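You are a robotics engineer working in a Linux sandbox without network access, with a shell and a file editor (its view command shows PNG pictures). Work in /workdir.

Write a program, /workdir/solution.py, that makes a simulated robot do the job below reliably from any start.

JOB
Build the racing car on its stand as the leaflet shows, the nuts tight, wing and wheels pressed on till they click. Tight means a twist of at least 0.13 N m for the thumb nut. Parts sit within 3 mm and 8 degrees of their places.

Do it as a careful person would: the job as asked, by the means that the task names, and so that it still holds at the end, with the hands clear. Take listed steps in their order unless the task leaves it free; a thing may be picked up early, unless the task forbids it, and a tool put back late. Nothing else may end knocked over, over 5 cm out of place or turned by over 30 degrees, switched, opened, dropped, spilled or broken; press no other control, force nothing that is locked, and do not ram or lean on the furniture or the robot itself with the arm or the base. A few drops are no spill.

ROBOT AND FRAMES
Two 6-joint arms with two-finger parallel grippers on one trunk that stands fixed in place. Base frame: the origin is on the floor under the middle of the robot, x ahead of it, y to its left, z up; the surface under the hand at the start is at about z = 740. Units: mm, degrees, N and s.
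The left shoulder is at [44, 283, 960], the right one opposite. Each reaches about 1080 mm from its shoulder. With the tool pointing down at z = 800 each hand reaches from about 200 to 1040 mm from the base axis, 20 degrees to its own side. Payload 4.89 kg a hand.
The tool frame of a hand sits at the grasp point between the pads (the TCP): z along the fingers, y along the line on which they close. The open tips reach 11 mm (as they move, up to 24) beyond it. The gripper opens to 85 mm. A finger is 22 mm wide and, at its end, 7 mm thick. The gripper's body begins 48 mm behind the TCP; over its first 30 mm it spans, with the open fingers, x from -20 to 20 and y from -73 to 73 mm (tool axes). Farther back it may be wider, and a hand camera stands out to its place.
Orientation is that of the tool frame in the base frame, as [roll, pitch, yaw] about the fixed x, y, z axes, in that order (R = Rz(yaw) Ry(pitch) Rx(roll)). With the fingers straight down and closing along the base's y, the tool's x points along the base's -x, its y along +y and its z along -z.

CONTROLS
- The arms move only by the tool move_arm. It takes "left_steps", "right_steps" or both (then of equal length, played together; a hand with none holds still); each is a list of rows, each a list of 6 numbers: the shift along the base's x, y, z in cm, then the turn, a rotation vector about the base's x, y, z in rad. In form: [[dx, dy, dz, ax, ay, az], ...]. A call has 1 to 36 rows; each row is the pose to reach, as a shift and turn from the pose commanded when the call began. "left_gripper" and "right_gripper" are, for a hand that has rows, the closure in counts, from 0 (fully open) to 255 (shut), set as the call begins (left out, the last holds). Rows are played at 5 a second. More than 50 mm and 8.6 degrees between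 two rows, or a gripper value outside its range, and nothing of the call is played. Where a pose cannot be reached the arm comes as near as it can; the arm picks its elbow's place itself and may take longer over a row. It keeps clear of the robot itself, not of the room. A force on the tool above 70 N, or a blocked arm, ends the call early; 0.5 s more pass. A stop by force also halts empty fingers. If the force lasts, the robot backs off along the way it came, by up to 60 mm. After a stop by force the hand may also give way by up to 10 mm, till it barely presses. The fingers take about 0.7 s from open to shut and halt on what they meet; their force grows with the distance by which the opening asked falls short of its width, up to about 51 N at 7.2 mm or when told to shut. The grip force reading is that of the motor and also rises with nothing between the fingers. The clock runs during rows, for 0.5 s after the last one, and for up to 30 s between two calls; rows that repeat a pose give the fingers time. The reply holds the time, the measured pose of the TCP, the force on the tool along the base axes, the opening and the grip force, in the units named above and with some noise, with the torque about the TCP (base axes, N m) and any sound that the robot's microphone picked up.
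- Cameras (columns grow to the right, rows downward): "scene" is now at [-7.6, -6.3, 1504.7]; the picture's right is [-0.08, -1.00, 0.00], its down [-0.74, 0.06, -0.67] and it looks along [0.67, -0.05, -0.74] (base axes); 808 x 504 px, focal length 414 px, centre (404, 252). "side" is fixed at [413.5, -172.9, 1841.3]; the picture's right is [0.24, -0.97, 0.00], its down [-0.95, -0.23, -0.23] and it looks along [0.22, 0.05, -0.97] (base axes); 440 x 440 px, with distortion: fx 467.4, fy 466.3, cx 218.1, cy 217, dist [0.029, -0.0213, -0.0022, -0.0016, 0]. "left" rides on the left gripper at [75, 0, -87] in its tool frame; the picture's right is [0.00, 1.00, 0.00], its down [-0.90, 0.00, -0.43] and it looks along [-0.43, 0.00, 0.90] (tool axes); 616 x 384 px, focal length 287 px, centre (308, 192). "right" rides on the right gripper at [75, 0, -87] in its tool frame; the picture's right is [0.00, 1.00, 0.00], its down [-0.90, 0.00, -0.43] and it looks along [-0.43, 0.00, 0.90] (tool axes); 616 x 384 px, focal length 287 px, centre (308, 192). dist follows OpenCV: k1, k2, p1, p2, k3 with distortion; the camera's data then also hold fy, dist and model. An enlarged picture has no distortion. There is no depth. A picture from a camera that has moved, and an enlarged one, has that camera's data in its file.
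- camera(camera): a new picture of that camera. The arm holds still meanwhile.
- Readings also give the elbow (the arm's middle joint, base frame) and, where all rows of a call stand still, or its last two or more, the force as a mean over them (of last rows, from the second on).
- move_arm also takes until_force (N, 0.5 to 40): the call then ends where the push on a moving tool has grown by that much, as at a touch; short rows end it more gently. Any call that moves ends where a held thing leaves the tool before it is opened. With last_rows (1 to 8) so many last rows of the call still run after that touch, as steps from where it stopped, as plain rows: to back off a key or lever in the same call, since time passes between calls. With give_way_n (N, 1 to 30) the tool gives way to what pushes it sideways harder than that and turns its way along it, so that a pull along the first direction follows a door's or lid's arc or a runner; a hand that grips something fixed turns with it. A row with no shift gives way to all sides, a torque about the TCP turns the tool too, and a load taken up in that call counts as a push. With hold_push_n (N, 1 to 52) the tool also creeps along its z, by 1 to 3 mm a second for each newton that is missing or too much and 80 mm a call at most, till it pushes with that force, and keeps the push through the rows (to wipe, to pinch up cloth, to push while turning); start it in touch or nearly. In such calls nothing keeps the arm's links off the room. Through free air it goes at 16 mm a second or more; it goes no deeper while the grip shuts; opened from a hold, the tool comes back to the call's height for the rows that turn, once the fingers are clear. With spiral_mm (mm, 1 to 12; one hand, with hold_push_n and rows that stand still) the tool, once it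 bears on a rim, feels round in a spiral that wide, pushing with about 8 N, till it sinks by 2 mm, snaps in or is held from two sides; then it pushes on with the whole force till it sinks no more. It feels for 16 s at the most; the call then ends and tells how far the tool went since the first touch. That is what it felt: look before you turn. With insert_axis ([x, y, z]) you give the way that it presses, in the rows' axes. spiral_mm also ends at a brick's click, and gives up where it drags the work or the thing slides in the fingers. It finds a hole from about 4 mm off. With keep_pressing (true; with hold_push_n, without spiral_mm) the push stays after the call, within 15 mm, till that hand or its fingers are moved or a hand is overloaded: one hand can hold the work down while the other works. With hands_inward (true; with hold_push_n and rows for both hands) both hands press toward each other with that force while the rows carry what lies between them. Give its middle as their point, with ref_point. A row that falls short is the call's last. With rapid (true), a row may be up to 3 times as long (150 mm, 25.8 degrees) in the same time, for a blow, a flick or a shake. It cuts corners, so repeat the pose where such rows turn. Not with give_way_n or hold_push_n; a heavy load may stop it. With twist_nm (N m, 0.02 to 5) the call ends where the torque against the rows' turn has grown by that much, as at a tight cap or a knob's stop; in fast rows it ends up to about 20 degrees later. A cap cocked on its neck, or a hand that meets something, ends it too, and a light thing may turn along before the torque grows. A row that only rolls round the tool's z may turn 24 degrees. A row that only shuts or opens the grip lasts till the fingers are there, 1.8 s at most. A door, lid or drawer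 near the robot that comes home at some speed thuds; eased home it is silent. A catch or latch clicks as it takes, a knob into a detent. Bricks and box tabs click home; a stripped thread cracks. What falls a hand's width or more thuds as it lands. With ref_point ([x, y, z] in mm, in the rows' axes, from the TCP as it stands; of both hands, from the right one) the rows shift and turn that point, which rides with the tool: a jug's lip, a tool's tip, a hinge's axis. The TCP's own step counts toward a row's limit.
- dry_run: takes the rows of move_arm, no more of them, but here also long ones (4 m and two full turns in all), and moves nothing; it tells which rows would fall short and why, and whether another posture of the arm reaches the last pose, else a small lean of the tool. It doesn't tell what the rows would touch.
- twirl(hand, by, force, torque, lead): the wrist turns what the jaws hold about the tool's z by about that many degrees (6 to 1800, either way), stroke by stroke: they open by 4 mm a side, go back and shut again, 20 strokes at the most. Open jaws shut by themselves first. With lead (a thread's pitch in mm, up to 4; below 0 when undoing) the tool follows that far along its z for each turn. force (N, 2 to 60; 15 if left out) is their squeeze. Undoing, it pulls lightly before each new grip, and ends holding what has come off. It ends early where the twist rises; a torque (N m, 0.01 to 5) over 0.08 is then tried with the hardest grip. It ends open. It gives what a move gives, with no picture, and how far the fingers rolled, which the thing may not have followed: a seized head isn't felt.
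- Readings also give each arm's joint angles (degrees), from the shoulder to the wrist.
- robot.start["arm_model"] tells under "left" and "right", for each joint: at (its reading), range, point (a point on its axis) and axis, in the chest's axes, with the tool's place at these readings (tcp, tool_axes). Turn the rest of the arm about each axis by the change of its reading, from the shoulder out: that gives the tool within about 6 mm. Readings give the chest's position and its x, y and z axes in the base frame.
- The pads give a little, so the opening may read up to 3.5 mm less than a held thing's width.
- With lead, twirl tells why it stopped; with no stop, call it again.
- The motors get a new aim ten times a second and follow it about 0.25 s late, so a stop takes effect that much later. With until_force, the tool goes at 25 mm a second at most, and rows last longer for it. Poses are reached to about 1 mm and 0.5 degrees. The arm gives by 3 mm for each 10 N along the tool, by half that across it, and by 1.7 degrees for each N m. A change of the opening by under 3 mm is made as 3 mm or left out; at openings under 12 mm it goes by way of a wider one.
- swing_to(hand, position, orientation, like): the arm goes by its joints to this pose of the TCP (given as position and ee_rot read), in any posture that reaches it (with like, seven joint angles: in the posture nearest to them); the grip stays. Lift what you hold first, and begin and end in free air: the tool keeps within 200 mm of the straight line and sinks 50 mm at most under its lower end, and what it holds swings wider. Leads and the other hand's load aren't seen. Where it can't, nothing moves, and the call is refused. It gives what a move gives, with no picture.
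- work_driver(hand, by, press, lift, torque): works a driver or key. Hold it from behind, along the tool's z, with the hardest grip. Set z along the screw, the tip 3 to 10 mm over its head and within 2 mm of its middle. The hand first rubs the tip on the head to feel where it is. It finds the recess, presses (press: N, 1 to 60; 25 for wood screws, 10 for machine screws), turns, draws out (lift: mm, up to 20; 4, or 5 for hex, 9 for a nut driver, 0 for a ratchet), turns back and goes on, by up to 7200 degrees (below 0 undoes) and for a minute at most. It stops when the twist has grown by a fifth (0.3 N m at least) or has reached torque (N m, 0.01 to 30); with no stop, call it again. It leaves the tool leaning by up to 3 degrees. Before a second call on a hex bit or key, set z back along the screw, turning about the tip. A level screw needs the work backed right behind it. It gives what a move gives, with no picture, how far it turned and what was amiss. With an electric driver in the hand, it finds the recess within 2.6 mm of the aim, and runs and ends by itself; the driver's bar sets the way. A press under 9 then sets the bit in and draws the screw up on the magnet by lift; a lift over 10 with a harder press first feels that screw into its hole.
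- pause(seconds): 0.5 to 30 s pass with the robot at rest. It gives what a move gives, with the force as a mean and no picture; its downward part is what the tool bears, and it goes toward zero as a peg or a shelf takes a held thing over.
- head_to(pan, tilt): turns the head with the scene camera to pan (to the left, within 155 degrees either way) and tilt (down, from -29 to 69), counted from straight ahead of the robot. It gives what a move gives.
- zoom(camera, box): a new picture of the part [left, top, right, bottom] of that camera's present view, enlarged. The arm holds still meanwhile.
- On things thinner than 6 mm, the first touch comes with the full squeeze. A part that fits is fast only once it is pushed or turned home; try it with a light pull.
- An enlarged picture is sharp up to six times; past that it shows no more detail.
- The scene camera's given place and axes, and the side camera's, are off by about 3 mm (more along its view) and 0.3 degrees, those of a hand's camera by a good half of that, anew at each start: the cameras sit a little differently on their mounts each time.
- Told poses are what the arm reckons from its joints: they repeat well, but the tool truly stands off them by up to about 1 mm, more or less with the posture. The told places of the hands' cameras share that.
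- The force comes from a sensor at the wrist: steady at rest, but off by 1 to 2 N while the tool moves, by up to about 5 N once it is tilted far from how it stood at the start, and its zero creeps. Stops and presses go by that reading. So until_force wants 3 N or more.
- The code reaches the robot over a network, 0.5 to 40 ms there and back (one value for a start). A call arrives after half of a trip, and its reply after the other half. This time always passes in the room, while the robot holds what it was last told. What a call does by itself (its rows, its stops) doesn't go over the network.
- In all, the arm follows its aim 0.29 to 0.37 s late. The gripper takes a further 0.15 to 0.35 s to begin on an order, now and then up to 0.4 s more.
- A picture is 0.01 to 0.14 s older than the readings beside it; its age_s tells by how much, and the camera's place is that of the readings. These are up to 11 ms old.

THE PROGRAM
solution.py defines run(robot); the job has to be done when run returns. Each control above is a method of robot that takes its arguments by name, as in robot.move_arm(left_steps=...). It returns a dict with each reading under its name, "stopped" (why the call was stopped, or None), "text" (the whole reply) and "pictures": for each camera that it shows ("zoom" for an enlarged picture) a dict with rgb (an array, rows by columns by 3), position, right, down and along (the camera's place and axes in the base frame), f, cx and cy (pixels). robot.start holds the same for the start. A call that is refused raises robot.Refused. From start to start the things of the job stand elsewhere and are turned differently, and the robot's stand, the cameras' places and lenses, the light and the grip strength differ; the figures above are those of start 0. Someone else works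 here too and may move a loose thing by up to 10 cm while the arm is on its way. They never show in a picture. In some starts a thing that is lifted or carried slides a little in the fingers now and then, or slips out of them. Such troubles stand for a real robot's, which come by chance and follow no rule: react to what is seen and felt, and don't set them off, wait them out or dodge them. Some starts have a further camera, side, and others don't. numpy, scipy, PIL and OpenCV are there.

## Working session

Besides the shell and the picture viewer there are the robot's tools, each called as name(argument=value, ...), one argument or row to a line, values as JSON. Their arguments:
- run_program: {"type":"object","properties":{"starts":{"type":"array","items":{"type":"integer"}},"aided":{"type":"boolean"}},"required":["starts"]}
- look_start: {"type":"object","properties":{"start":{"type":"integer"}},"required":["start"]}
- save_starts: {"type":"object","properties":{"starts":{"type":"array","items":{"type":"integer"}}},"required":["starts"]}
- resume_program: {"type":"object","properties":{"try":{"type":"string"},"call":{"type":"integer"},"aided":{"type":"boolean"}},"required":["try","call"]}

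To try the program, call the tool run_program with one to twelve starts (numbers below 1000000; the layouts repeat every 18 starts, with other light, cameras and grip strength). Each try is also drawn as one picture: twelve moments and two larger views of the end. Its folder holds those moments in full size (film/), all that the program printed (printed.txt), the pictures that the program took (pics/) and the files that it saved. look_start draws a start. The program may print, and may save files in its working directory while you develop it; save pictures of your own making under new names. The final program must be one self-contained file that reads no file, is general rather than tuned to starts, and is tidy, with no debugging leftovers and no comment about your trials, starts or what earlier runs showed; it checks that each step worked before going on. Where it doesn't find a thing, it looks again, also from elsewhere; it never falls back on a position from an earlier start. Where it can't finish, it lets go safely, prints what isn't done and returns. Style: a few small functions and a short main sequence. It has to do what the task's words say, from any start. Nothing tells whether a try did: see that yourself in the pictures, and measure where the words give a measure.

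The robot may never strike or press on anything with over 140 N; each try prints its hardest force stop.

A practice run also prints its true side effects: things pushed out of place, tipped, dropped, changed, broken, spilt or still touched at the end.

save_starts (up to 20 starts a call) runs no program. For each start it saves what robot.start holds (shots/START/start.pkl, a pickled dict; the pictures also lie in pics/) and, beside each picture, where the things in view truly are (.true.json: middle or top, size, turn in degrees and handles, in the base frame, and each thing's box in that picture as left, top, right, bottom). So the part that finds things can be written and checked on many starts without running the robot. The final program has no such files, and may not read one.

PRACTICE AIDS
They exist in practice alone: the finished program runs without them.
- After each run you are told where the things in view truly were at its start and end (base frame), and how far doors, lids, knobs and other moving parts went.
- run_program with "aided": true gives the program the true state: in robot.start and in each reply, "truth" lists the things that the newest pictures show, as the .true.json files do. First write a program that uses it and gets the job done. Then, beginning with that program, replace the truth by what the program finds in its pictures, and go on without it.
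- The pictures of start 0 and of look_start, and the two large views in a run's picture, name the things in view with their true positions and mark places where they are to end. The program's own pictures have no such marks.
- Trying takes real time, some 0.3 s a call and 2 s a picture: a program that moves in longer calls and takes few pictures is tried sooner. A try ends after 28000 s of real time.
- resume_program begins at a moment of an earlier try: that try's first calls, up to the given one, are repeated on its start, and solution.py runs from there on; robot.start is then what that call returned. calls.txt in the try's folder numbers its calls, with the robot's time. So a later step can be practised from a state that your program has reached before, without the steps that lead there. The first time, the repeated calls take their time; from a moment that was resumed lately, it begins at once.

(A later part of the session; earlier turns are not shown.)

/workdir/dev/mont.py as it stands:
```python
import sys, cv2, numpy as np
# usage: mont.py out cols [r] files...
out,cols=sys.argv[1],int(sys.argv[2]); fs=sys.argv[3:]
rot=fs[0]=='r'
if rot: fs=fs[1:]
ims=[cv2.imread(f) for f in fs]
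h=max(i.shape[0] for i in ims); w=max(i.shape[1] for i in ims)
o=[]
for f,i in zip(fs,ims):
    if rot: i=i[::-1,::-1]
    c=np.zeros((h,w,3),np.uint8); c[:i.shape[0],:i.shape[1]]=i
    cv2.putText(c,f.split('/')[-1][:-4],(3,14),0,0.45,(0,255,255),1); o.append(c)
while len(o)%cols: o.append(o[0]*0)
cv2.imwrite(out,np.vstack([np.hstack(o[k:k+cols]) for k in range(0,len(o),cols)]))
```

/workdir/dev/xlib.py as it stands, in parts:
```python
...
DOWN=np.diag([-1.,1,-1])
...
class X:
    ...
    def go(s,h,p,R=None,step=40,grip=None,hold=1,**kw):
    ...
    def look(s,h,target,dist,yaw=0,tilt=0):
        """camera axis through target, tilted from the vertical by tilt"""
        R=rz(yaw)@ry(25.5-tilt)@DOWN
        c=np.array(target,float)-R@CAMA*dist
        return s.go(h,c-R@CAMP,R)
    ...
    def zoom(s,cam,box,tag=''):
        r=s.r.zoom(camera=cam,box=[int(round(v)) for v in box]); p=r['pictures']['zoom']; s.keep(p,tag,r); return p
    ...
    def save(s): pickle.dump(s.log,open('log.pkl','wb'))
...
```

View /tmp/b.png

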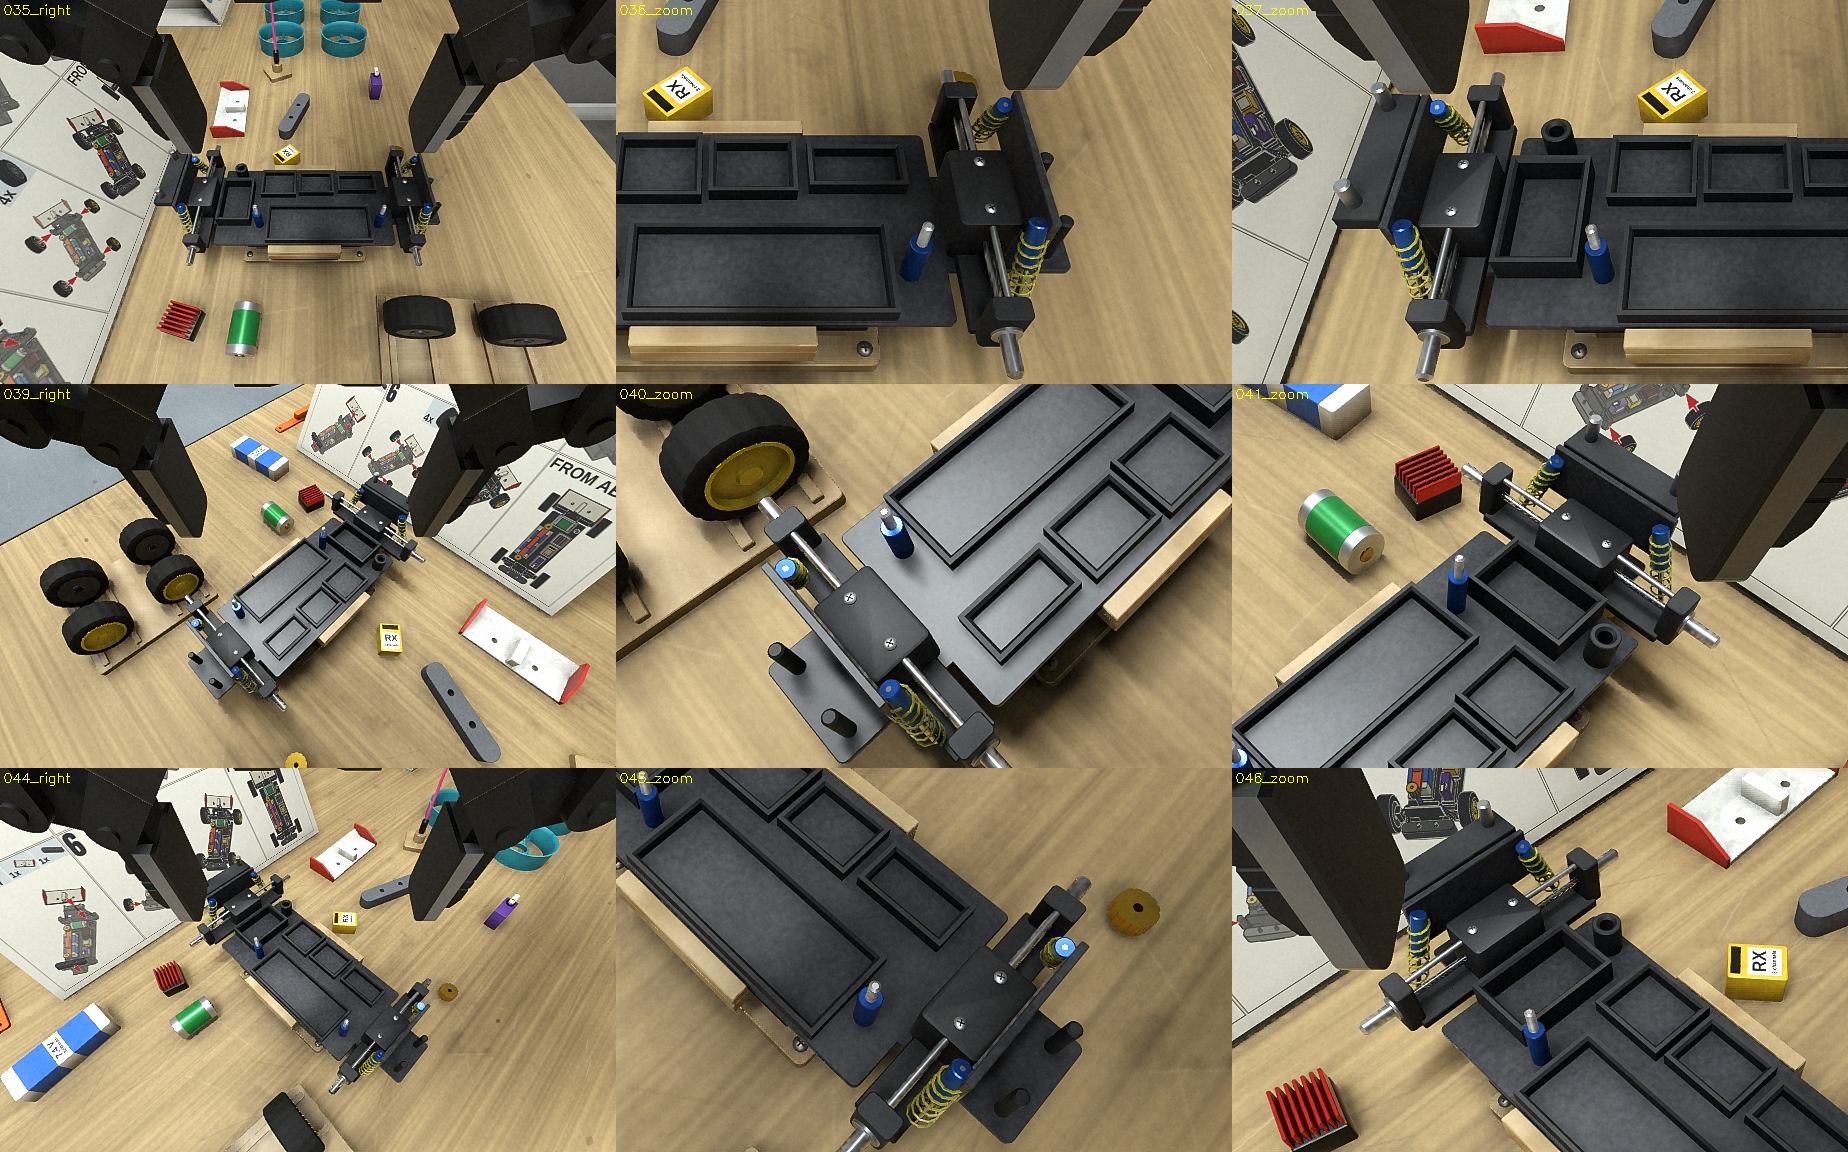

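```bash
cd /workdir; cat > dev/ba.py <<'EOF'
"""hand-eye from table-plane SIFT matches between logged pictures"""
import pickle, sys, numpy as np, cv2
from scipy.spatial.transform import Rotation as Rot
from scipy.optimize import least_squares
def corr(p,e):
    A=np.c_[p['right'],p['down'],p['along']]
    B=A@Rot.from_rotvec(np.radians(e[3:6])).as_matrix()
    return dict(p,position=p['position']+A@e[:3],right=B[:,0],down=B[:,1],along=B[:,2])
def rays(p,uv):
    uv=np.atleast_2d(uv)
    d=p['along']+np.outer((uv[:,0]-p['cx'])/p['f'],p['right'])+np.outer((uv[:,1]-p['cy'])/p['f'],p['down'])
    return d/np.linalg.norm(d,axis=1)[:,None]
def project(p,P):
    d=np.atleast_2d(P)-p['position']; z=d@p['along']
    return np.c_[p['cx']+p['f']*(d@p['right'])/z,p['cy']+p['f']*(d@p['down'])/z]
def rectify(p,O,U,V,nu,nv):
    g=np.mgrid[0:nv,0:nu].astype(np.float32)
    P=np.array(O)+g[1].reshape(-1,1)*U+g[0].reshape(-1,1)*V
    uv=project(p,P).astype(np.float32).reshape(nv,nu,2)
    return cv2.remap(p['rgb'],uv[...,0],uv[...,1],cv2.INTER_CUBIC)
EOF
cat > /tmp/b.py <<'EOF'
import sys; sys.path.insert(0,'dev')
from ba import *
L=pickle.load(open('runs/003_start11/log.pkl','rb'))
for i,p in enumerate(L):
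    if p['tag'] in('ch','leaf'):
        s=p['state']; R=Rot.from_euler('xyz',s['right_ee_rot'],degrees=True).as_matrix()
        print(i,p['tag'],p['position'],(R.T@(p['position']-s['right_position'])).round(2),(R.T@p['along']).round(4),(R.T@p['right']).round(4))
print(L[7]['f'],L[7]['cx'],L[7]['cy'],L[6]['f'])
print([ (t['name'],t['centre']) for t in L[6]['truth']] if L[6]['truth'] else None)
EOF
python3 /tmp/b.py
```

```text
0 leaf [ 680.   -90.4 1069.6] [ 74.36  -0.25 -87.01] [-4.299e-01  7.000e-04  9.028e-01] [ 5.e-04  1.e+00 -5.e-04]
6 ch [ 714.8  -90.6 1090.3] [ 74.32  -0.21 -87.75] [-4.299e-01  1.000e-04  9.029e-01] [1.1e-03 1.0e+00 5.0e-04]
9 ch [ 548.2  -90.2 1037.2] [ 74.45  -0.35 -87.08] [-0.4303  0.0011  0.9027] [ 1.1e-03  1.0e+00 -7.0e-04]
12 ch [ 715.2  -90.7 1090.5] [ 75.35  -0.91 -86.88] [-0.4305  0.0011  0.9026] [ 1.4e-03  1.0e+00 -6.0e-04]
15 ch [ 714.6 -256.4 1038.7] [ 75.4   -1.01 -87.44] [-0.4308  0.0017  0.9025] [ 9.0e-04  1.0e+00 -1.5e-03]
18 ch [ 715.   -91.4 1090.3] [ 74.87   0.75 -87.32] [-4.303e-01 -6.000e-04  9.027e-01] [9.0e-04 1.0e+00 1.1e-03]
21 ch [ 713.9   76.8 1037.4] [ 74.81   0.76 -87.41] [-4.297e-01 -4.000e-04  9.030e-01] [0.0013 1.     0.001 ]
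24 ch [ 612.3 -192.2 1052.2] [ 74.72  -0.73 -87.05] [-0.4304  0.001   0.9026] [-1.e-04  1.e+00 -1.e-03]
27 ch [ 612.5   12.  1051.1] [ 74.48   0.35 -87.37] [-4.298e-01 -9.000e-04  9.029e-01] [3.0e-04 1.0e+00 1.2e-03]
733.8 302.9 384.0 286.6
[('car battery', [835.0, 137.0, 751.0]), ('finned controller', [830.0, 18.0, 751.0]), ('small receiver', [742.0, -185.0, 749.0]), ('steering servo', [604.0, -342.0, 757.0]), ('car motor', [771.0, 25.0, 753.0]), ('battery strap', [977.0, 178.0, 747.0]), ('front bumper', [734.0, -273.0, 748.0]), ('aerial tube', [768.0, -394.0, 808.0]), ('racing wheel', [542.0, 94.0, 776.0]), ('racing wheel', [537.0, 27.0, 776.0]), ('racing wheel', [626.0, 88.0, 776.0]), ('racing wheel', [621.0, 20.0, 776.0]), ('thumb nut', [594.0, -195.0, 746.0]), ('rear wing', [833.0, -289.0, 750.0]), ('car chassis', [714.0, -90.0, 811.0]), ('leaflet', [994.0, -90.0, 873.0])]
```

```bash
cd /workdir; cat > /tmp/b.py <<'EOF'
import sys; sys.path.insert(0,'dev')
from ba import *
for s in range(18):
    st=pickle.load(open(f'shots/{s}/start.pkl','rb'))
    o=''
    for h in('left','right'):
        p=st['pictures'][h]; R=Rot.from_euler('xyz',st[h+'_ee_rot'],degrees=True).as_matrix()
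        A=np.c_[p['right'],p['down'],p['along']]; N=np.c_[[0,1,0],[-.9026,0,-.4305],[-.4305,0,.9026]]
        g=p['rgb'].astype(float).mean(2)
        # finger tip corners: darkest edges
        col=g[225:260,188:200].mean(1); col2=g[225:260,416:428].mean(1)
        row=g[255:265,195:225].mean(0); row2=g[255:265,395:425].mean(0)
        def ed(a):
            d=np.abs(np.diff(a)); k=d.argmax(); w=d[max(k-1,0):k+2]; return k+((np.arange(len(w))-1)*w).sum()/w.sum()
        o+=f" | {(R.T@(p['position']-st[h+'_position'])-[75,0,-87]).round(1)} {np.degrees(Rot.from_matrix(R.T@A@N.T).as_rotvec()).round(2)} v {225+ed(col):.1f} {225+ed(col2):.1f} u {195+ed(row):.1f} {395+ed(row2):.1f}"
    print(s,o)
EOF
python3 /tmp/b.py
```

```text
0  | [-0.5  0.5 -0.1] [-0.08 -0.02  0.06] v 236.2 236.2 u 205.2 407.7 | [ 0.6  0.7 -0.2] [-0.09 -0.04  0.05] v 232.8 233.0 u 207.3 407.3
1  | [ 1.4 -0.3 -0.2] [ 0.01  0.02 -0.  ] v 228.8 229.0 u 212.9 408.4 | [ 0.3 -1.  -0.3] [-0.01 -0.03 -0.01] v 236.0 235.7 u 206.1 405.6
2  | [ 0.7 -0.7 -0.3] [ 0.02  0.03 -0.06] v 232.7 232.3 u 203.7 402.3 | [ 0.  -0.5 -0.6] [ 0.04  0.07 -0.03] v 234.1 226.1 u 204.2 405.2
3  | [-0.3  1.1 -0.4] [ 0.05  0.01 -0.01] v 233.2 233.0 u 204.8 401.7 | [ 0.7  0.8 -0.3] [-0.01 -0.   -0.01] v 234.2 235.1 u 207.0 406.9
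4  | [-0.2 -1.2 -0.5] [-0.03  0.01 -0.01] v 234.7 235.2 u 214.8 414.2 | [-0.6 -0.2 -0.4] [-0.03  0.   -0.01] v 236.1 236.2 u 208.0 407.8
5  | [ 0.4  0.7 -0.2] [0.02 0.01 0.08] v 233.0 232.7 u 200.9 403.0 | [ 1.   0.2 -0.5] [-0.02  0.05  0.1 ] v 235.3 235.2 u 204.0 405.1
6  | [-0.7  0.2 -0.2] [-0.05  0.02  0.05] v 232.3 233.0 u 206.3 406.6 | [ 0.   0.6 -0.4] [-0.07 -0.   -0.  ] v 237.8 229.0 u 206.9 398.8
7  | [-0.8  0.2 -0.2] [0.01 0.04 0.01] v 233.7 234.0 u 207.1 405.1 | [-0.   1.  -0.2] [ 0.03 -0.01  0.08] v 230.0 228.9 u 209.3 405.8
8  | [ 1.1  0.1 -0.2] [ 0.02 -0.02  0.03] v 234.0 234.1 u 207.4 407.0 | [ 0.7 -0.6 -0.6] [ 0.07 -0.    0.02] v 234.2 233.2 u 205.7 399.3
9  | [-0.2 -0.6  0.2] [-0.02 -0.   -0.03] v 229.8 230.5 u 203.9 407.9 | [-1.   0.4 -0.5] [-0.02  0.07 -0.04] v 229.3 235.9 u 222.6 400.8
10  | [ 0.6 -0.5 -0.2] [ 0.04 -0.05  0.01] v 232.8 232.3 u 201.1 404.8 | [-0.  -0.9 -0.6] [ 0.09 -0.13 -0.02] v 238.2 238.7 u 201.0 397.9
11  | [-0.1 -0.6 -0.4] [ 0.04  0.05 -0.01] v 231.5 230.1 u 219.0 402.0 | [-0.7 -0.4 -0.1] [ 0.01  0.04 -0.05] v 230.1 229.3 u 205.9 408.0
12  | [0.5 0.6 0. ] [-0.01 -0.08 -0.01] v 239.0 238.2 u 201.5 406.8 | [ 0.7 -0.2 -0.5] [-0.03 -0.05 -0.07] v 232.3 229.7 u 208.7 404.1
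13  | [ 0.6  0.6 -0.3] [ 0.03 -0.02 -0.06] v 232.9 234.2 u 220.1 411.9 | [ 0.8 -0.4 -0.5] [-0.01 -0.04 -0.04] v 241.1 240.7 u 204.7 413.2
14  | [-0.4 -0.7 -0.3] [ 0.05 -0.   -0.09] v 238.1 238.3 u 207.2 408.9 | [-0.7  0.3 -0.1] [ 0.03  0.04 -0.02] v 224.1 232.0 u 217.0 402.9
15  | [-0.2 -0.3 -0.2] [ 0.03  0.06 -0.01] v 232.2 232.7 u 209.4 395.9 | [-0.6  0.5 -0.4] [-0.01  0.03  0.06] v 230.7 231.0 u 210.0 404.6
16  | [-0.7 -0.  -0.5] [-0.04  0.01  0.15] v 237.9 238.4 u 205.2 410.6 | [-0.1  0.6 -0.1] [-0.03 -0.06  0.15] v 233.3 232.9 u 207.7 405.4
17  | [ 0.   0.4 -0.2] [0.   0.03 0.06] v 232.3 233.2 u 206.9 408.0 | [ 0.1  0.5 -0.3] [-0.02  0.07  0.14] v 231.8 232.3 u 207.0 400.6
```

```bash
cd /workdir; cat > dev/e1.py <<'EOF'
def run(robot):
    x=X(robot); C=np.array([714,-90,800.])
    def z(h,P,half,tag):
        p=x.log[x.base]; u,v=project(p,P)[0]; x.zoom(h,[u-half,v-half*.623,u+half,v+half*.623],tag)
    def pic(h,tag):
        x.base=len(x.log); x.pic(h,tag)
    x.go('right',[520,-420,1080])
    for T,d,yaw,tilt in (([830,-90,760],290,-65,68),([714,-60,760],300,-90,68)):
        x.look('left',T,d+120,yaw,tilt-20)
        x.look('left',T,d,yaw,tilt)
        print(x.last['left_position'],x.last['left_joint angles'])
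        pic('left','low')
        for P in ([820,-90,785],[714,-90,785],[610,-90,785]): z('left',P,95,'lowz')
        x.look('left',T,d+120,yaw,tilt-20)
    x.go('left',[520,330,1080],DOWN)
    T=[640,-90,770]
    x.look('right',T,400,0,50); x.look('right',T,270,0,72)
    print(x.last['right_position'],x.last['right_joint angles'])
    pic('right','low'); z('right',[600,-90,785],110,'lowz')
    x.look('right',T,400,0,50)
    for yaw in (0,90,-90):
        for dx in (-90,0,70):
            x.look('right',C+[dx,0,0],200,yaw,25.5)
            pic('right','ch')
            for ddx in ((-45,45) if yaw else (0,)):
                for dy in (-35,35):
                    z('right',C+[dx+ddx,dy,0],77,'chz')
        if yaw==90: x.look('right',C,250,0,25.5)
    x.save()
EOF
cat dev/xlib.py dev/e1.py > solution.py
```

```text
(no output)
```

run_program(
  starts=[11],
  aided=true,
)

```text
start 11: the program crashed; ended at 6 s after 7 calls; force stops 0; side effects: none; picture: runs/004_start11/film.png
truly, at the start (base frame, mm): car battery middle [835.0, 137.0, 751.0], turned 6.0 degrees; finned controller middle [830.0, 18.0, 751.0], turned 75.0 degrees; small receiver middle [742.0, -185.0, 749.0], turned -49.0 degrees; steering servo middle [604.0, -342.0, 757.0], turned -2.0 degrees; car motor middle [771.0, 25.0, 753.0], turned 87.0 degrees; battery strap middle [977.0, 178.0, 747.0], turned -92.0 degrees; front bumper middle [734.0, -273.0, 748.0], turned -110.0 degrees; aerial tube middle [768.0, -394.0, 808.0], turned -62.0 degrees; racing wheel middle [542.0, 94.0, 776.0], turned -4.0 degrees; racing wheel middle [537.0, 27.0, 776.0], turned 176.0 degrees; racing wheel middle [626.0, 88.0, 776.0], turned -4.0 degrees; racing wheel middle [621.0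, 20.0, 776.0], turned 176.0 degrees; thumb nut middle [594.0, -195.0, 746.0], turned 29.0 degrees; rear wing middle [833.0, -289.0, 750.0], turned -87.0 degrees; wheel board middle [580.0, 57.0, 746.0], turned -94.0 degrees; car chassis middle [714.0, -90.0, 811.0], turned -90.0 degrees
truly, at the end (base frame, mm): car battery middle [835.0, 137.0, 751.0], turned 6.0 degrees; finned controller middle [830.0, 18.0, 751.0], turned 75.0 degrees; small receiver middle [742.0, -185.0, 749.0], turned -49.0 degrees; steering servo middle [604.0, -342.0, 757.0], turned -2.0 degrees; car motor middle [771.0, 25.0, 753.0], turned 87.0 degrees; battery strap middle [977.0, 178.0, 747.0], turned -92.0 degrees; front bumper middle [734.0, -273.0, 748.0], turned -110.0 degrees; aerial tube middle [768.0, -394.0, 808.0], turned -62.0 degrees; racing wheel middle [542.0, 94.0, 776.0], turned -4.0 degrees; racing wheel middle [537.0, 27.0, 776.0], turned 176.0 degrees; racing wheel middle [626.0, 88.0, 776.0], turned -4.0 degrees; racing wheel middle [621.0, 20.0, 776.0], turned 176.0 degrees; thumb nut middle [594.0, -195.0, 746.0], turned 29.0 degrees; thumb nut middle [832.0, -102.0, 746.0], turned 0.0 degrees; rear wing middle [833.0, -289.0, 750.0], turned -87.0 degrees; car chassis middle [714.0, -90.0, 811.0], turned -90.0 degrees
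[764.8, 50.1, 854.6] [7.7, 43.8, 0.0, 91.4, 161.4, 55.2, -48.8]
Traceback (most recent call last):
  File "solution.py", line 54, in run
    for P in ([820,-90,785],[714,-90,785],[610,-90,785]): z('left',P,95,'lowz')
                                                          ~^^^^^^^^^^^^^^^^^^^^
  File "solution.py", line 45, in z
    p=x.log[x.base]; u,v=project(p,P)[0]; x.zoom(h,[u-half,v-half*.623,u+half,v+half*.623],tag)
                                          ~~~~~~^^^^^^^^^^^^^^^^^^^^^^^^^^^^^^^^^^^^^^^^^^^^^^^
  File "solution.py", line 35, in zoom
    r=s.r.zoom(camera=cam,box=[int(round(v)) for v in box]); p=r['pictures']['zoom']; s.keep(p,tag,r); return p
Refused: -82 is not a number from 0 to 616
```

```bash
cd /workdir; R=$(ls -d runs/* | tail -1); echo $R; python3 dev/mont.py /tmp/b.png 3 r $(ls $R/pics/*.png | grep -v /000_ | head -10 | sed '4d')
```

```text
runs/004_start11
```

View /tmp/b.png

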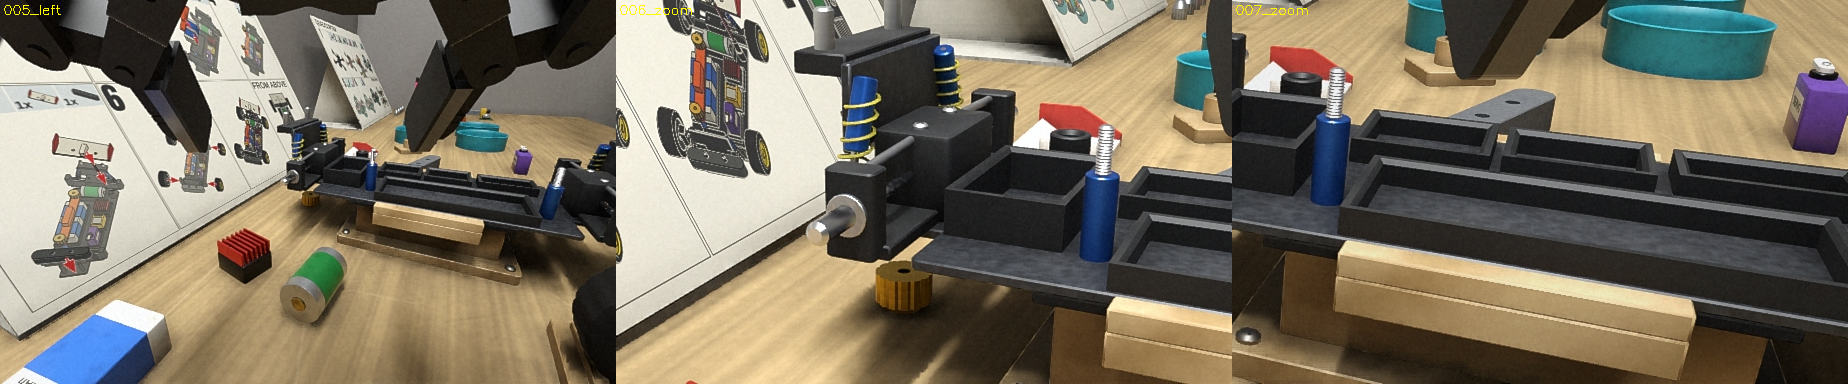

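```bash
cd /workdir; python3 - <<'EOF'
s=open('dev/xlib.py').read()
s=s.replace("""        r=s.r.zoom(camera=cam,box""","""        W,H=(808,504) if cam=='scene' else (616,384)
        l,t,r_,b=box; dx=max(0,-l)-max(0,r_-W); dy=max(0,-t)-max(0,b-H); box=[l+dx,t+dy,r_+dx,b+dy]
        r=s.r.zoom(camera=cam,box""")
open('dev/xlib.py','w').write(s)
EOF
cat dev/xlib.py dev/e1.py > solution.py
```

```text
(no output)
```

run_program(
  starts=[11],
)

```text
start 11: the program ran to its end; ended at 44 s after 70 calls; force stops 0; side effects: none; picture: runs/005_start11/film.png
truly, at the start (base frame, mm): car battery middle [835.0, 137.0, 751.0], turned 6.0 degrees; finned controller middle [830.0, 18.0, 751.0], turned 75.0 degrees; small receiver middle [742.0, -185.0, 749.0], turned -49.0 degrees; steering servo middle [604.0, -342.0, 757.0], turned -2.0 degrees; car motor middle [771.0, 25.0, 753.0], turned 87.0 degrees; battery strap middle [977.0, 178.0, 747.0], turned -92.0 degrees; front bumper middle [734.0, -273.0, 748.0], turned -110.0 degrees; aerial tube middle [768.0, -394.0, 808.0], turned -62.0 degrees; racing wheel middle [542.0, 94.0, 776.0], turned -4.0 degrees; racing wheel middle [537.0, 27.0, 776.0], turned 176.0 degrees; racing wheel middle [626.0, 88.0, 776.0], turned -4.0 degrees; racing wheel middle [621.0, 20.0, 776.0], turned 176.0 degrees; thumb nut middle [594.0, -195.0, 746.0], turned 29.0 degrees; rear wing middle [833.0, -289.0, 750.0], turned -87.0 degrees; wheel board middle [580.0, 57.0, 746.0], turned -94.0 degrees; car chassis middle [714.0, -90.0, 811.0], turned -90.0 degrees
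truly, at the end (base frame, mm): car battery middle [835.0, 137.0, 751.0], turned 6.0 degrees; finned controller middle [830.0, 18.0, 751.0], turned 75.0 degrees; small receiver middle [742.0, -185.0, 749.0], turned -49.0 degrees; steering servo middle [604.0, -342.0, 757.0], turned -2.0 degrees; car motor middle [771.0, 25.0, 753.0], turned 87.0 degrees; battery strap middle [977.0, 178.0, 747.0], turned -92.0 degrees; front bumper middle [734.0, -273.0, 748.0], turned -110.0 degrees; aerial tube middle [768.0, -394.0, 808.0], turned -62.0 degrees; racing wheel middle [542.0, 94.0, 776.0], turned -4.0 degrees; racing wheel middle [537.0, 27.0, 776.0], turned 176.0 degrees; racing wheel middle [626.0, 88.0, 776.0], turned -4.0 degrees; racing wheel middle [621.0, 20.0, 776.0], turned 176.0 degrees; thumb nut middle [594.0, -195.0, 746.0], turned 29.0 degrees; thumb nut middle [832.0, -102.0, 746.0], turned 0.0 degrees; rear wing middle [833.0, -289.0, 750.0], turned -87.0 degrees; car chassis middle [714.0, -90.0, 811.0], turned -90.0 degrees
[764.8, 50.1, 854.6] [7.7, 43.8, 0.0, 91.4, 161.4, 55.2, -48.8]
[713.6, 104.4, 859.4] [1.6, 38.3, 0.0, 93.0, 132.6, 47.4, -88.0]
[498.2, -89.8, 848.2] [33.0, 30.8, 0.0, 133.4, 205.9, 113.2, 23.8]
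```

```bash
cd /workdir; R=$(ls -d runs/* | tail -1); echo $R; python3 dev/mont.py /tmp/b.png 3 r $(ls $R/pics/*.png | grep -v /000_ | head -10 | tail -6)
```

```text
runs/005_start11
```

View /tmp/b.png

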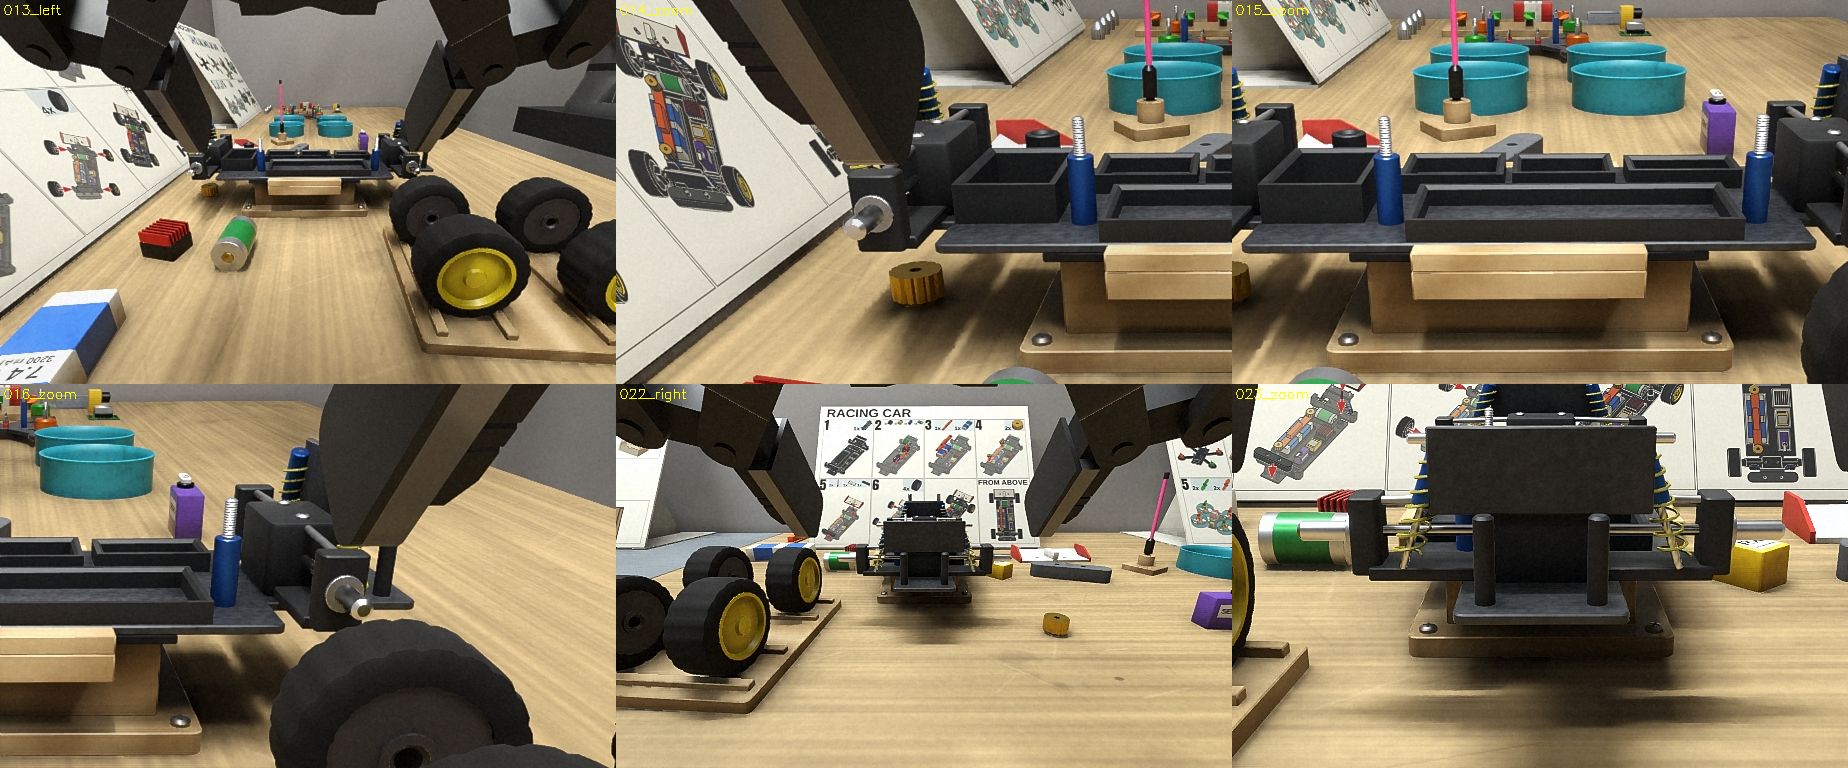

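```bash
cd /workdir; cat > /tmp/b.py <<'EOF'
import sys; sys.path.insert(0,'dev')
from ba import *
L=pickle.load(open('runs/003_start11/log.pkl','rb'))[6:]+pickle.load(open('runs/005_start11/log.pkl','rb'))[10:]
N=np.c_[[0,1,0],[-.9026,0,-.4305],[-.4305,0,.9026]]
def from_tcp(p,useR):
    s=p['state']; R=Rot.from_euler('xyz',s['right_ee_rot'],degrees=True).as_matrix()
    A=np.c_[p['right'],p['down'],p['along']]
    if not useR: R=A@N.T
    A=R@N
    return dict(p,position=s['right_position']+R@[75,0,-87],right=A[:,0],down=A[:,1],along=A[:,2])
# features: screw heads & table texture through rectified SIFT
sift=cv2.SIFT_create(contrastThreshold=0.01)
F=[]
for p in L:
    g=cv2.cvtColor(p['rgb'],cv2.COLOR_RGB2GRAY)
    k,d=sift.detectAndCompute(g,None)
    F.append((np.array([q.pt for q in k]),d))
M=[]
bf=cv2.BFMatcher()
for i in range(len(L)):
    for j in range(i):
        if np.linalg.norm(L[i]['position']-L[j]['position'])<20: continue
        if (L[i]['f']>400)!=(L[j]['f']>400): continue
        m=[a for a,b in bf.knnMatch(F[i][1],F[j][1],k=2) if a.distance<0.6*b.distance]
        if not m: continue
        a=F[i][0][[q.queryIdx for q in m]]; b=F[j][0][[q.trainIdx for q in m]]
        ra,rb=rays(L[i],a),rays(L[j],b); n=np.cross(ra,rb); s=np.linalg.norm(n,axis=1)
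        e=np.abs(n@(L[i]['position']-L[j]['position']))/s
        ok=(e<4)&(s>0.15)&(np.linalg.norm(a-b,axis=1)>3)
        if ok.sum()>2: M.append((i,j,a[ok],b[ok]))
print(len(M),sum(len(m[2]) for m in M))
pickle.dump((L,M),open('/tmp/M.pkl','wb'))
for name,conv in (('told',lambda p:p),('tcp+camR',lambda p:from_tcp(p,False)),('tcp',lambda p:from_tcp(p,True))):
  P0=[conv(p) for p in L]
  for off in (0,0.25,0.5):
    def res(e):
        P=[corr(p,e) for p in P0]; o=[]
        for i,j,a,b in M:
            n=np.cross(rays(P[i],a+off),rays(P[j],b+off)); o.append(n@(P[i]['position']-P[j]['position'])/np.linalg.norm(n,axis=1))
        return np.concatenate(o)
    r=least_squares(res,np.zeros(6),loss='cauchy',f_scale=0.2)
    print(name,off,r.x.round(3),np.median(np.abs(res(r.x*0))).round(3),np.median(np.abs(r.fun)).round(3),r.cost)
EOF
python3 /tmp/b.py
```

```text
246 3167
told 0 [ 0.216  1.554  3.043 -0.207 -0.045  0.153] 0.683 0.246 81.70546888572862
told 0.25 [ 0.198  1.506  3.021 -0.183 -0.074  0.154] 0.661 0.233 79.2730047945258
told 0.5 [ 0.182  1.417  3.006 -0.163 -0.102  0.155] 0.679 0.238 79.710810959681
tcp+camR 0 [ 0.535  1.814  2.721 -0.172 -0.082  0.167] 0.696 0.221 77.54031360194621
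tcp+camR 0.25 [ 0.449  1.733  2.678 -0.151 -0.1    0.166] 0.632 0.216 76.07135034097291
tcp+camR 0.5 [ 0.399  1.606  2.676 -0.13  -0.125  0.162] 0.655 0.227 78.20696721526795
tcp 0 [ 0.418  1.717  2.727 -0.189 -0.064  0.164] 0.704 0.24 81.84917378206991
tcp 0.25 [ 0.363  1.611  2.656 -0.171 -0.085  0.156] 0.672 0.237 80.99437556626224
tcp 0.5 [ 0.333  1.477  2.594 -0.153 -0.112  0.15 ] 0.673 0.239 83.12152207678513
```

```bash
cd /workdir; cat >> dev/ba.py <<'EOF'
NOM=np.c_[[0,1,0],[-.9026,0,-.4305],[-.4305,0,.9026]]
def from_tcp(p,h='right'):
    s=p['state']; A=np.c_[p['right'],p['down'],p['along']]; R=A@NOM.T
    return dict(p,position=s[h+'_position']+R@[75,0,-87],cx=p['cx']-.5,cy=p['cy']-.5)
def grid(im,x0,y0,sx,sy,step=10,gamma=0.6):
    im=((im/255.)**gamma*255).astype(np.uint8); H,W=im.shape[:2]; ov=im.copy()
    for k in range(-400,400,step):
        u=int(round((k-x0)*sx)); v=int(round((k-y0)*sy))
        if 0<=u<W: cv2.line(ov,(u,0),(u,H),(0,255,255),1); cv2.putText(im,str(k),(u-10,10),0,.35,(255,0,0),1); cv2.putText(ov,str(k),(u-10,10),0,.35,(255,0,0),1)
        if 0<=v<H: cv2.line(ov,(0,v),(W,v),(0,255,255),1); cv2.putText(im,str(k),(0,v+4),0,.35,(255,0,0),1); cv2.putText(ov,str(k),(0,v+4),0,.35,(255,0,0),1)
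    return cv2.addWeighted(im,.78,ov,.22,0)
EOF
cat > /tmp/c.py <<'EOF'
import sys; sys.path.insert(0,'dev')
from ba import *
L,M=pickle.load(open('/tmp/M.pkl','rb'))
e=np.array([0.449,1.733,2.678,-0.151,-0.1,0.166])
P=[corr(from_tcp(p),e) for p in L]
pickle.dump(P,open('/tmp/P.pkl','wb'))
pts=[]
for i,j,a,b in M:
    ra,rb=rays(P[i],a-.25),rays(P[j],b-.25)
    for u,v in zip(ra,rb):
        t=np.linalg.lstsq(np.c_[u,-v],P[j]['position']-P[i]['position'],rcond=None)[0]
        A=P[i]['position']+u*t[0]; B=P[j]['position']+v*t[1]
        if np.linalg.norm(A-B)<.5 and abs(u@v)<.95: pts.append((A+B)/2)
pts=np.array(pts)-[714,-90,0]
k=(abs(pts[:,0])<170)&(abs(pts[:,1])<90)&(pts[:,2]>770)
Q=pts[k]; used=np.zeros(len(Q),bool)
for i in np.argsort(Q[:,0]):
    n=np.linalg.norm(Q-Q[i],axis=1)<1.2
    if not used[i] and n.sum()>=4: print(np.median(Q[n],0).round(1),n.sum(),end='; '); used|=n
print('table',np.median(pts[(pts[:,2]<745)&(pts[:,2]>735),2]))
for i,p in enumerate(P):
    if p['tag'] in('ch','low'): print(i,(p['position']-[714,-90,0]).round(),end=' ')
# top views
s=6
a=rectify(P[7],[714-155,-90+85,791],np.array([1/s,0,0]),np.array([0,-1/s,0]),155*s,170*s)
b=rectify(P[8],[714,-90+85,791],np.array([1/s,0,0]),np.array([0,-1/s,0]),155*s,170*s)
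cv2.imwrite('/tmp/a.png',grid(np.hstack([a,b]),-155,85,s,-s)[:,:,::-1])
EOF
python3 /tmp/c.py
```

```text
[-96.8 -10.4 807.9] 8; [-31.2 -47.5 783. ] 5; [101.7 -10.9 809.1] 4; [102.6 -10.3 808. ] 4; table 740.0088259254815
0 [   2.    0. 1087.] 3 [-163.    0. 1036.] 6 [-0.000e+00  1.000e+00  1.088e+03] 9 [-1.000e+00 -1.630e+02  1.037e+03] 12 [ 1.000e+00 -3.000e+00  1.087e+03] 15 [  -0.  164. 1036.] 18 [-101. -100. 1051.] 21 [-100.  100. 1049.] 24 [-173.    0.  978.] 27 [-84.   0. 979.] 30 [-13.   1. 978.] 33 [-90. -83. 979.] 38 [ -0. -84. 979.] 43 [ 70. -82. 979.] 48 [-90.  83. 978.] 53 [  2.  83. 979.] 58 [ 70.  83. 979.] 
```

View /tmp/a.png

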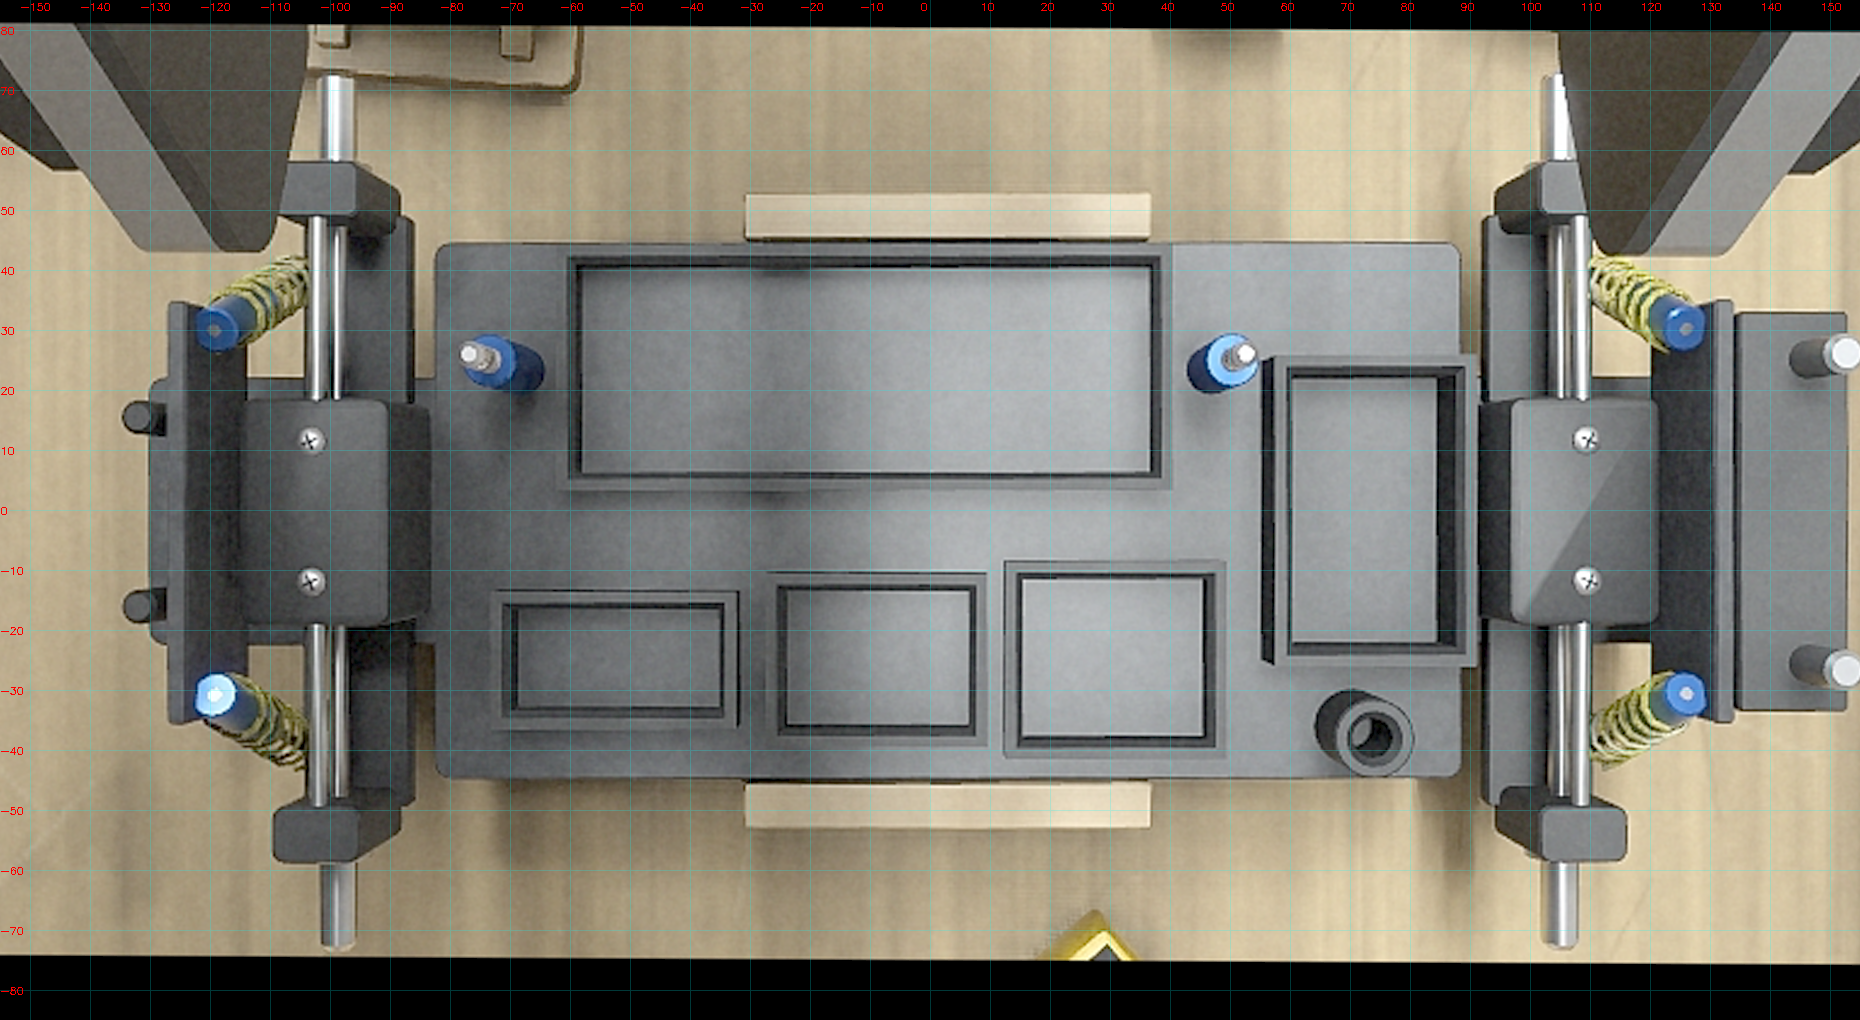

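```bash
cd /workdir; cat > /tmp/c.py <<'EOF'
import sys; sys.path.insert(0,'dev')
from ba import *
P=pickle.load(open('/tmp/P.pkl','rb'))
O=np.array([717,-90,740.]); s=6
def elev(p,y,x0,x1):
    return grid(rectify(p,O+[x0,y,115],np.array([1/s,0,0]),np.array([0,0,-1/s]),(x1-x0)*s,90*s),x0,115,s,-s)
L=pickle.load(open('runs/005_start11/log.pkl','rb'))
for i in (10,11,16,17): print(P[i]['position']-O)
# right oblique views, plane y=23 (studs), and y=-25 (wing pin)
a=np.hstack([elev(P[16],23,-150,0),elev(P[17],23,0,150)])
b=np.hstack([elev(P[10],-24,-150,0),elev(P[11],-24,0,150)])
c=np.hstack([elev(P[10],-55,-150,0),elev(P[11],-55,0,150)])
cv2.imwrite('/tmp/a.png',np.vstack([a,b,c])[:,:,::-1])
EOF
python3 /tmp/c.py
```

```text
[  -3.66342723 -162.98035172  297.13215514]
[  -3.66627808 -162.96949325  297.13500599]
[ -3.41047841 163.8821969  295.87614956]
[ -3.40762756 163.87138333 295.87900041]
```

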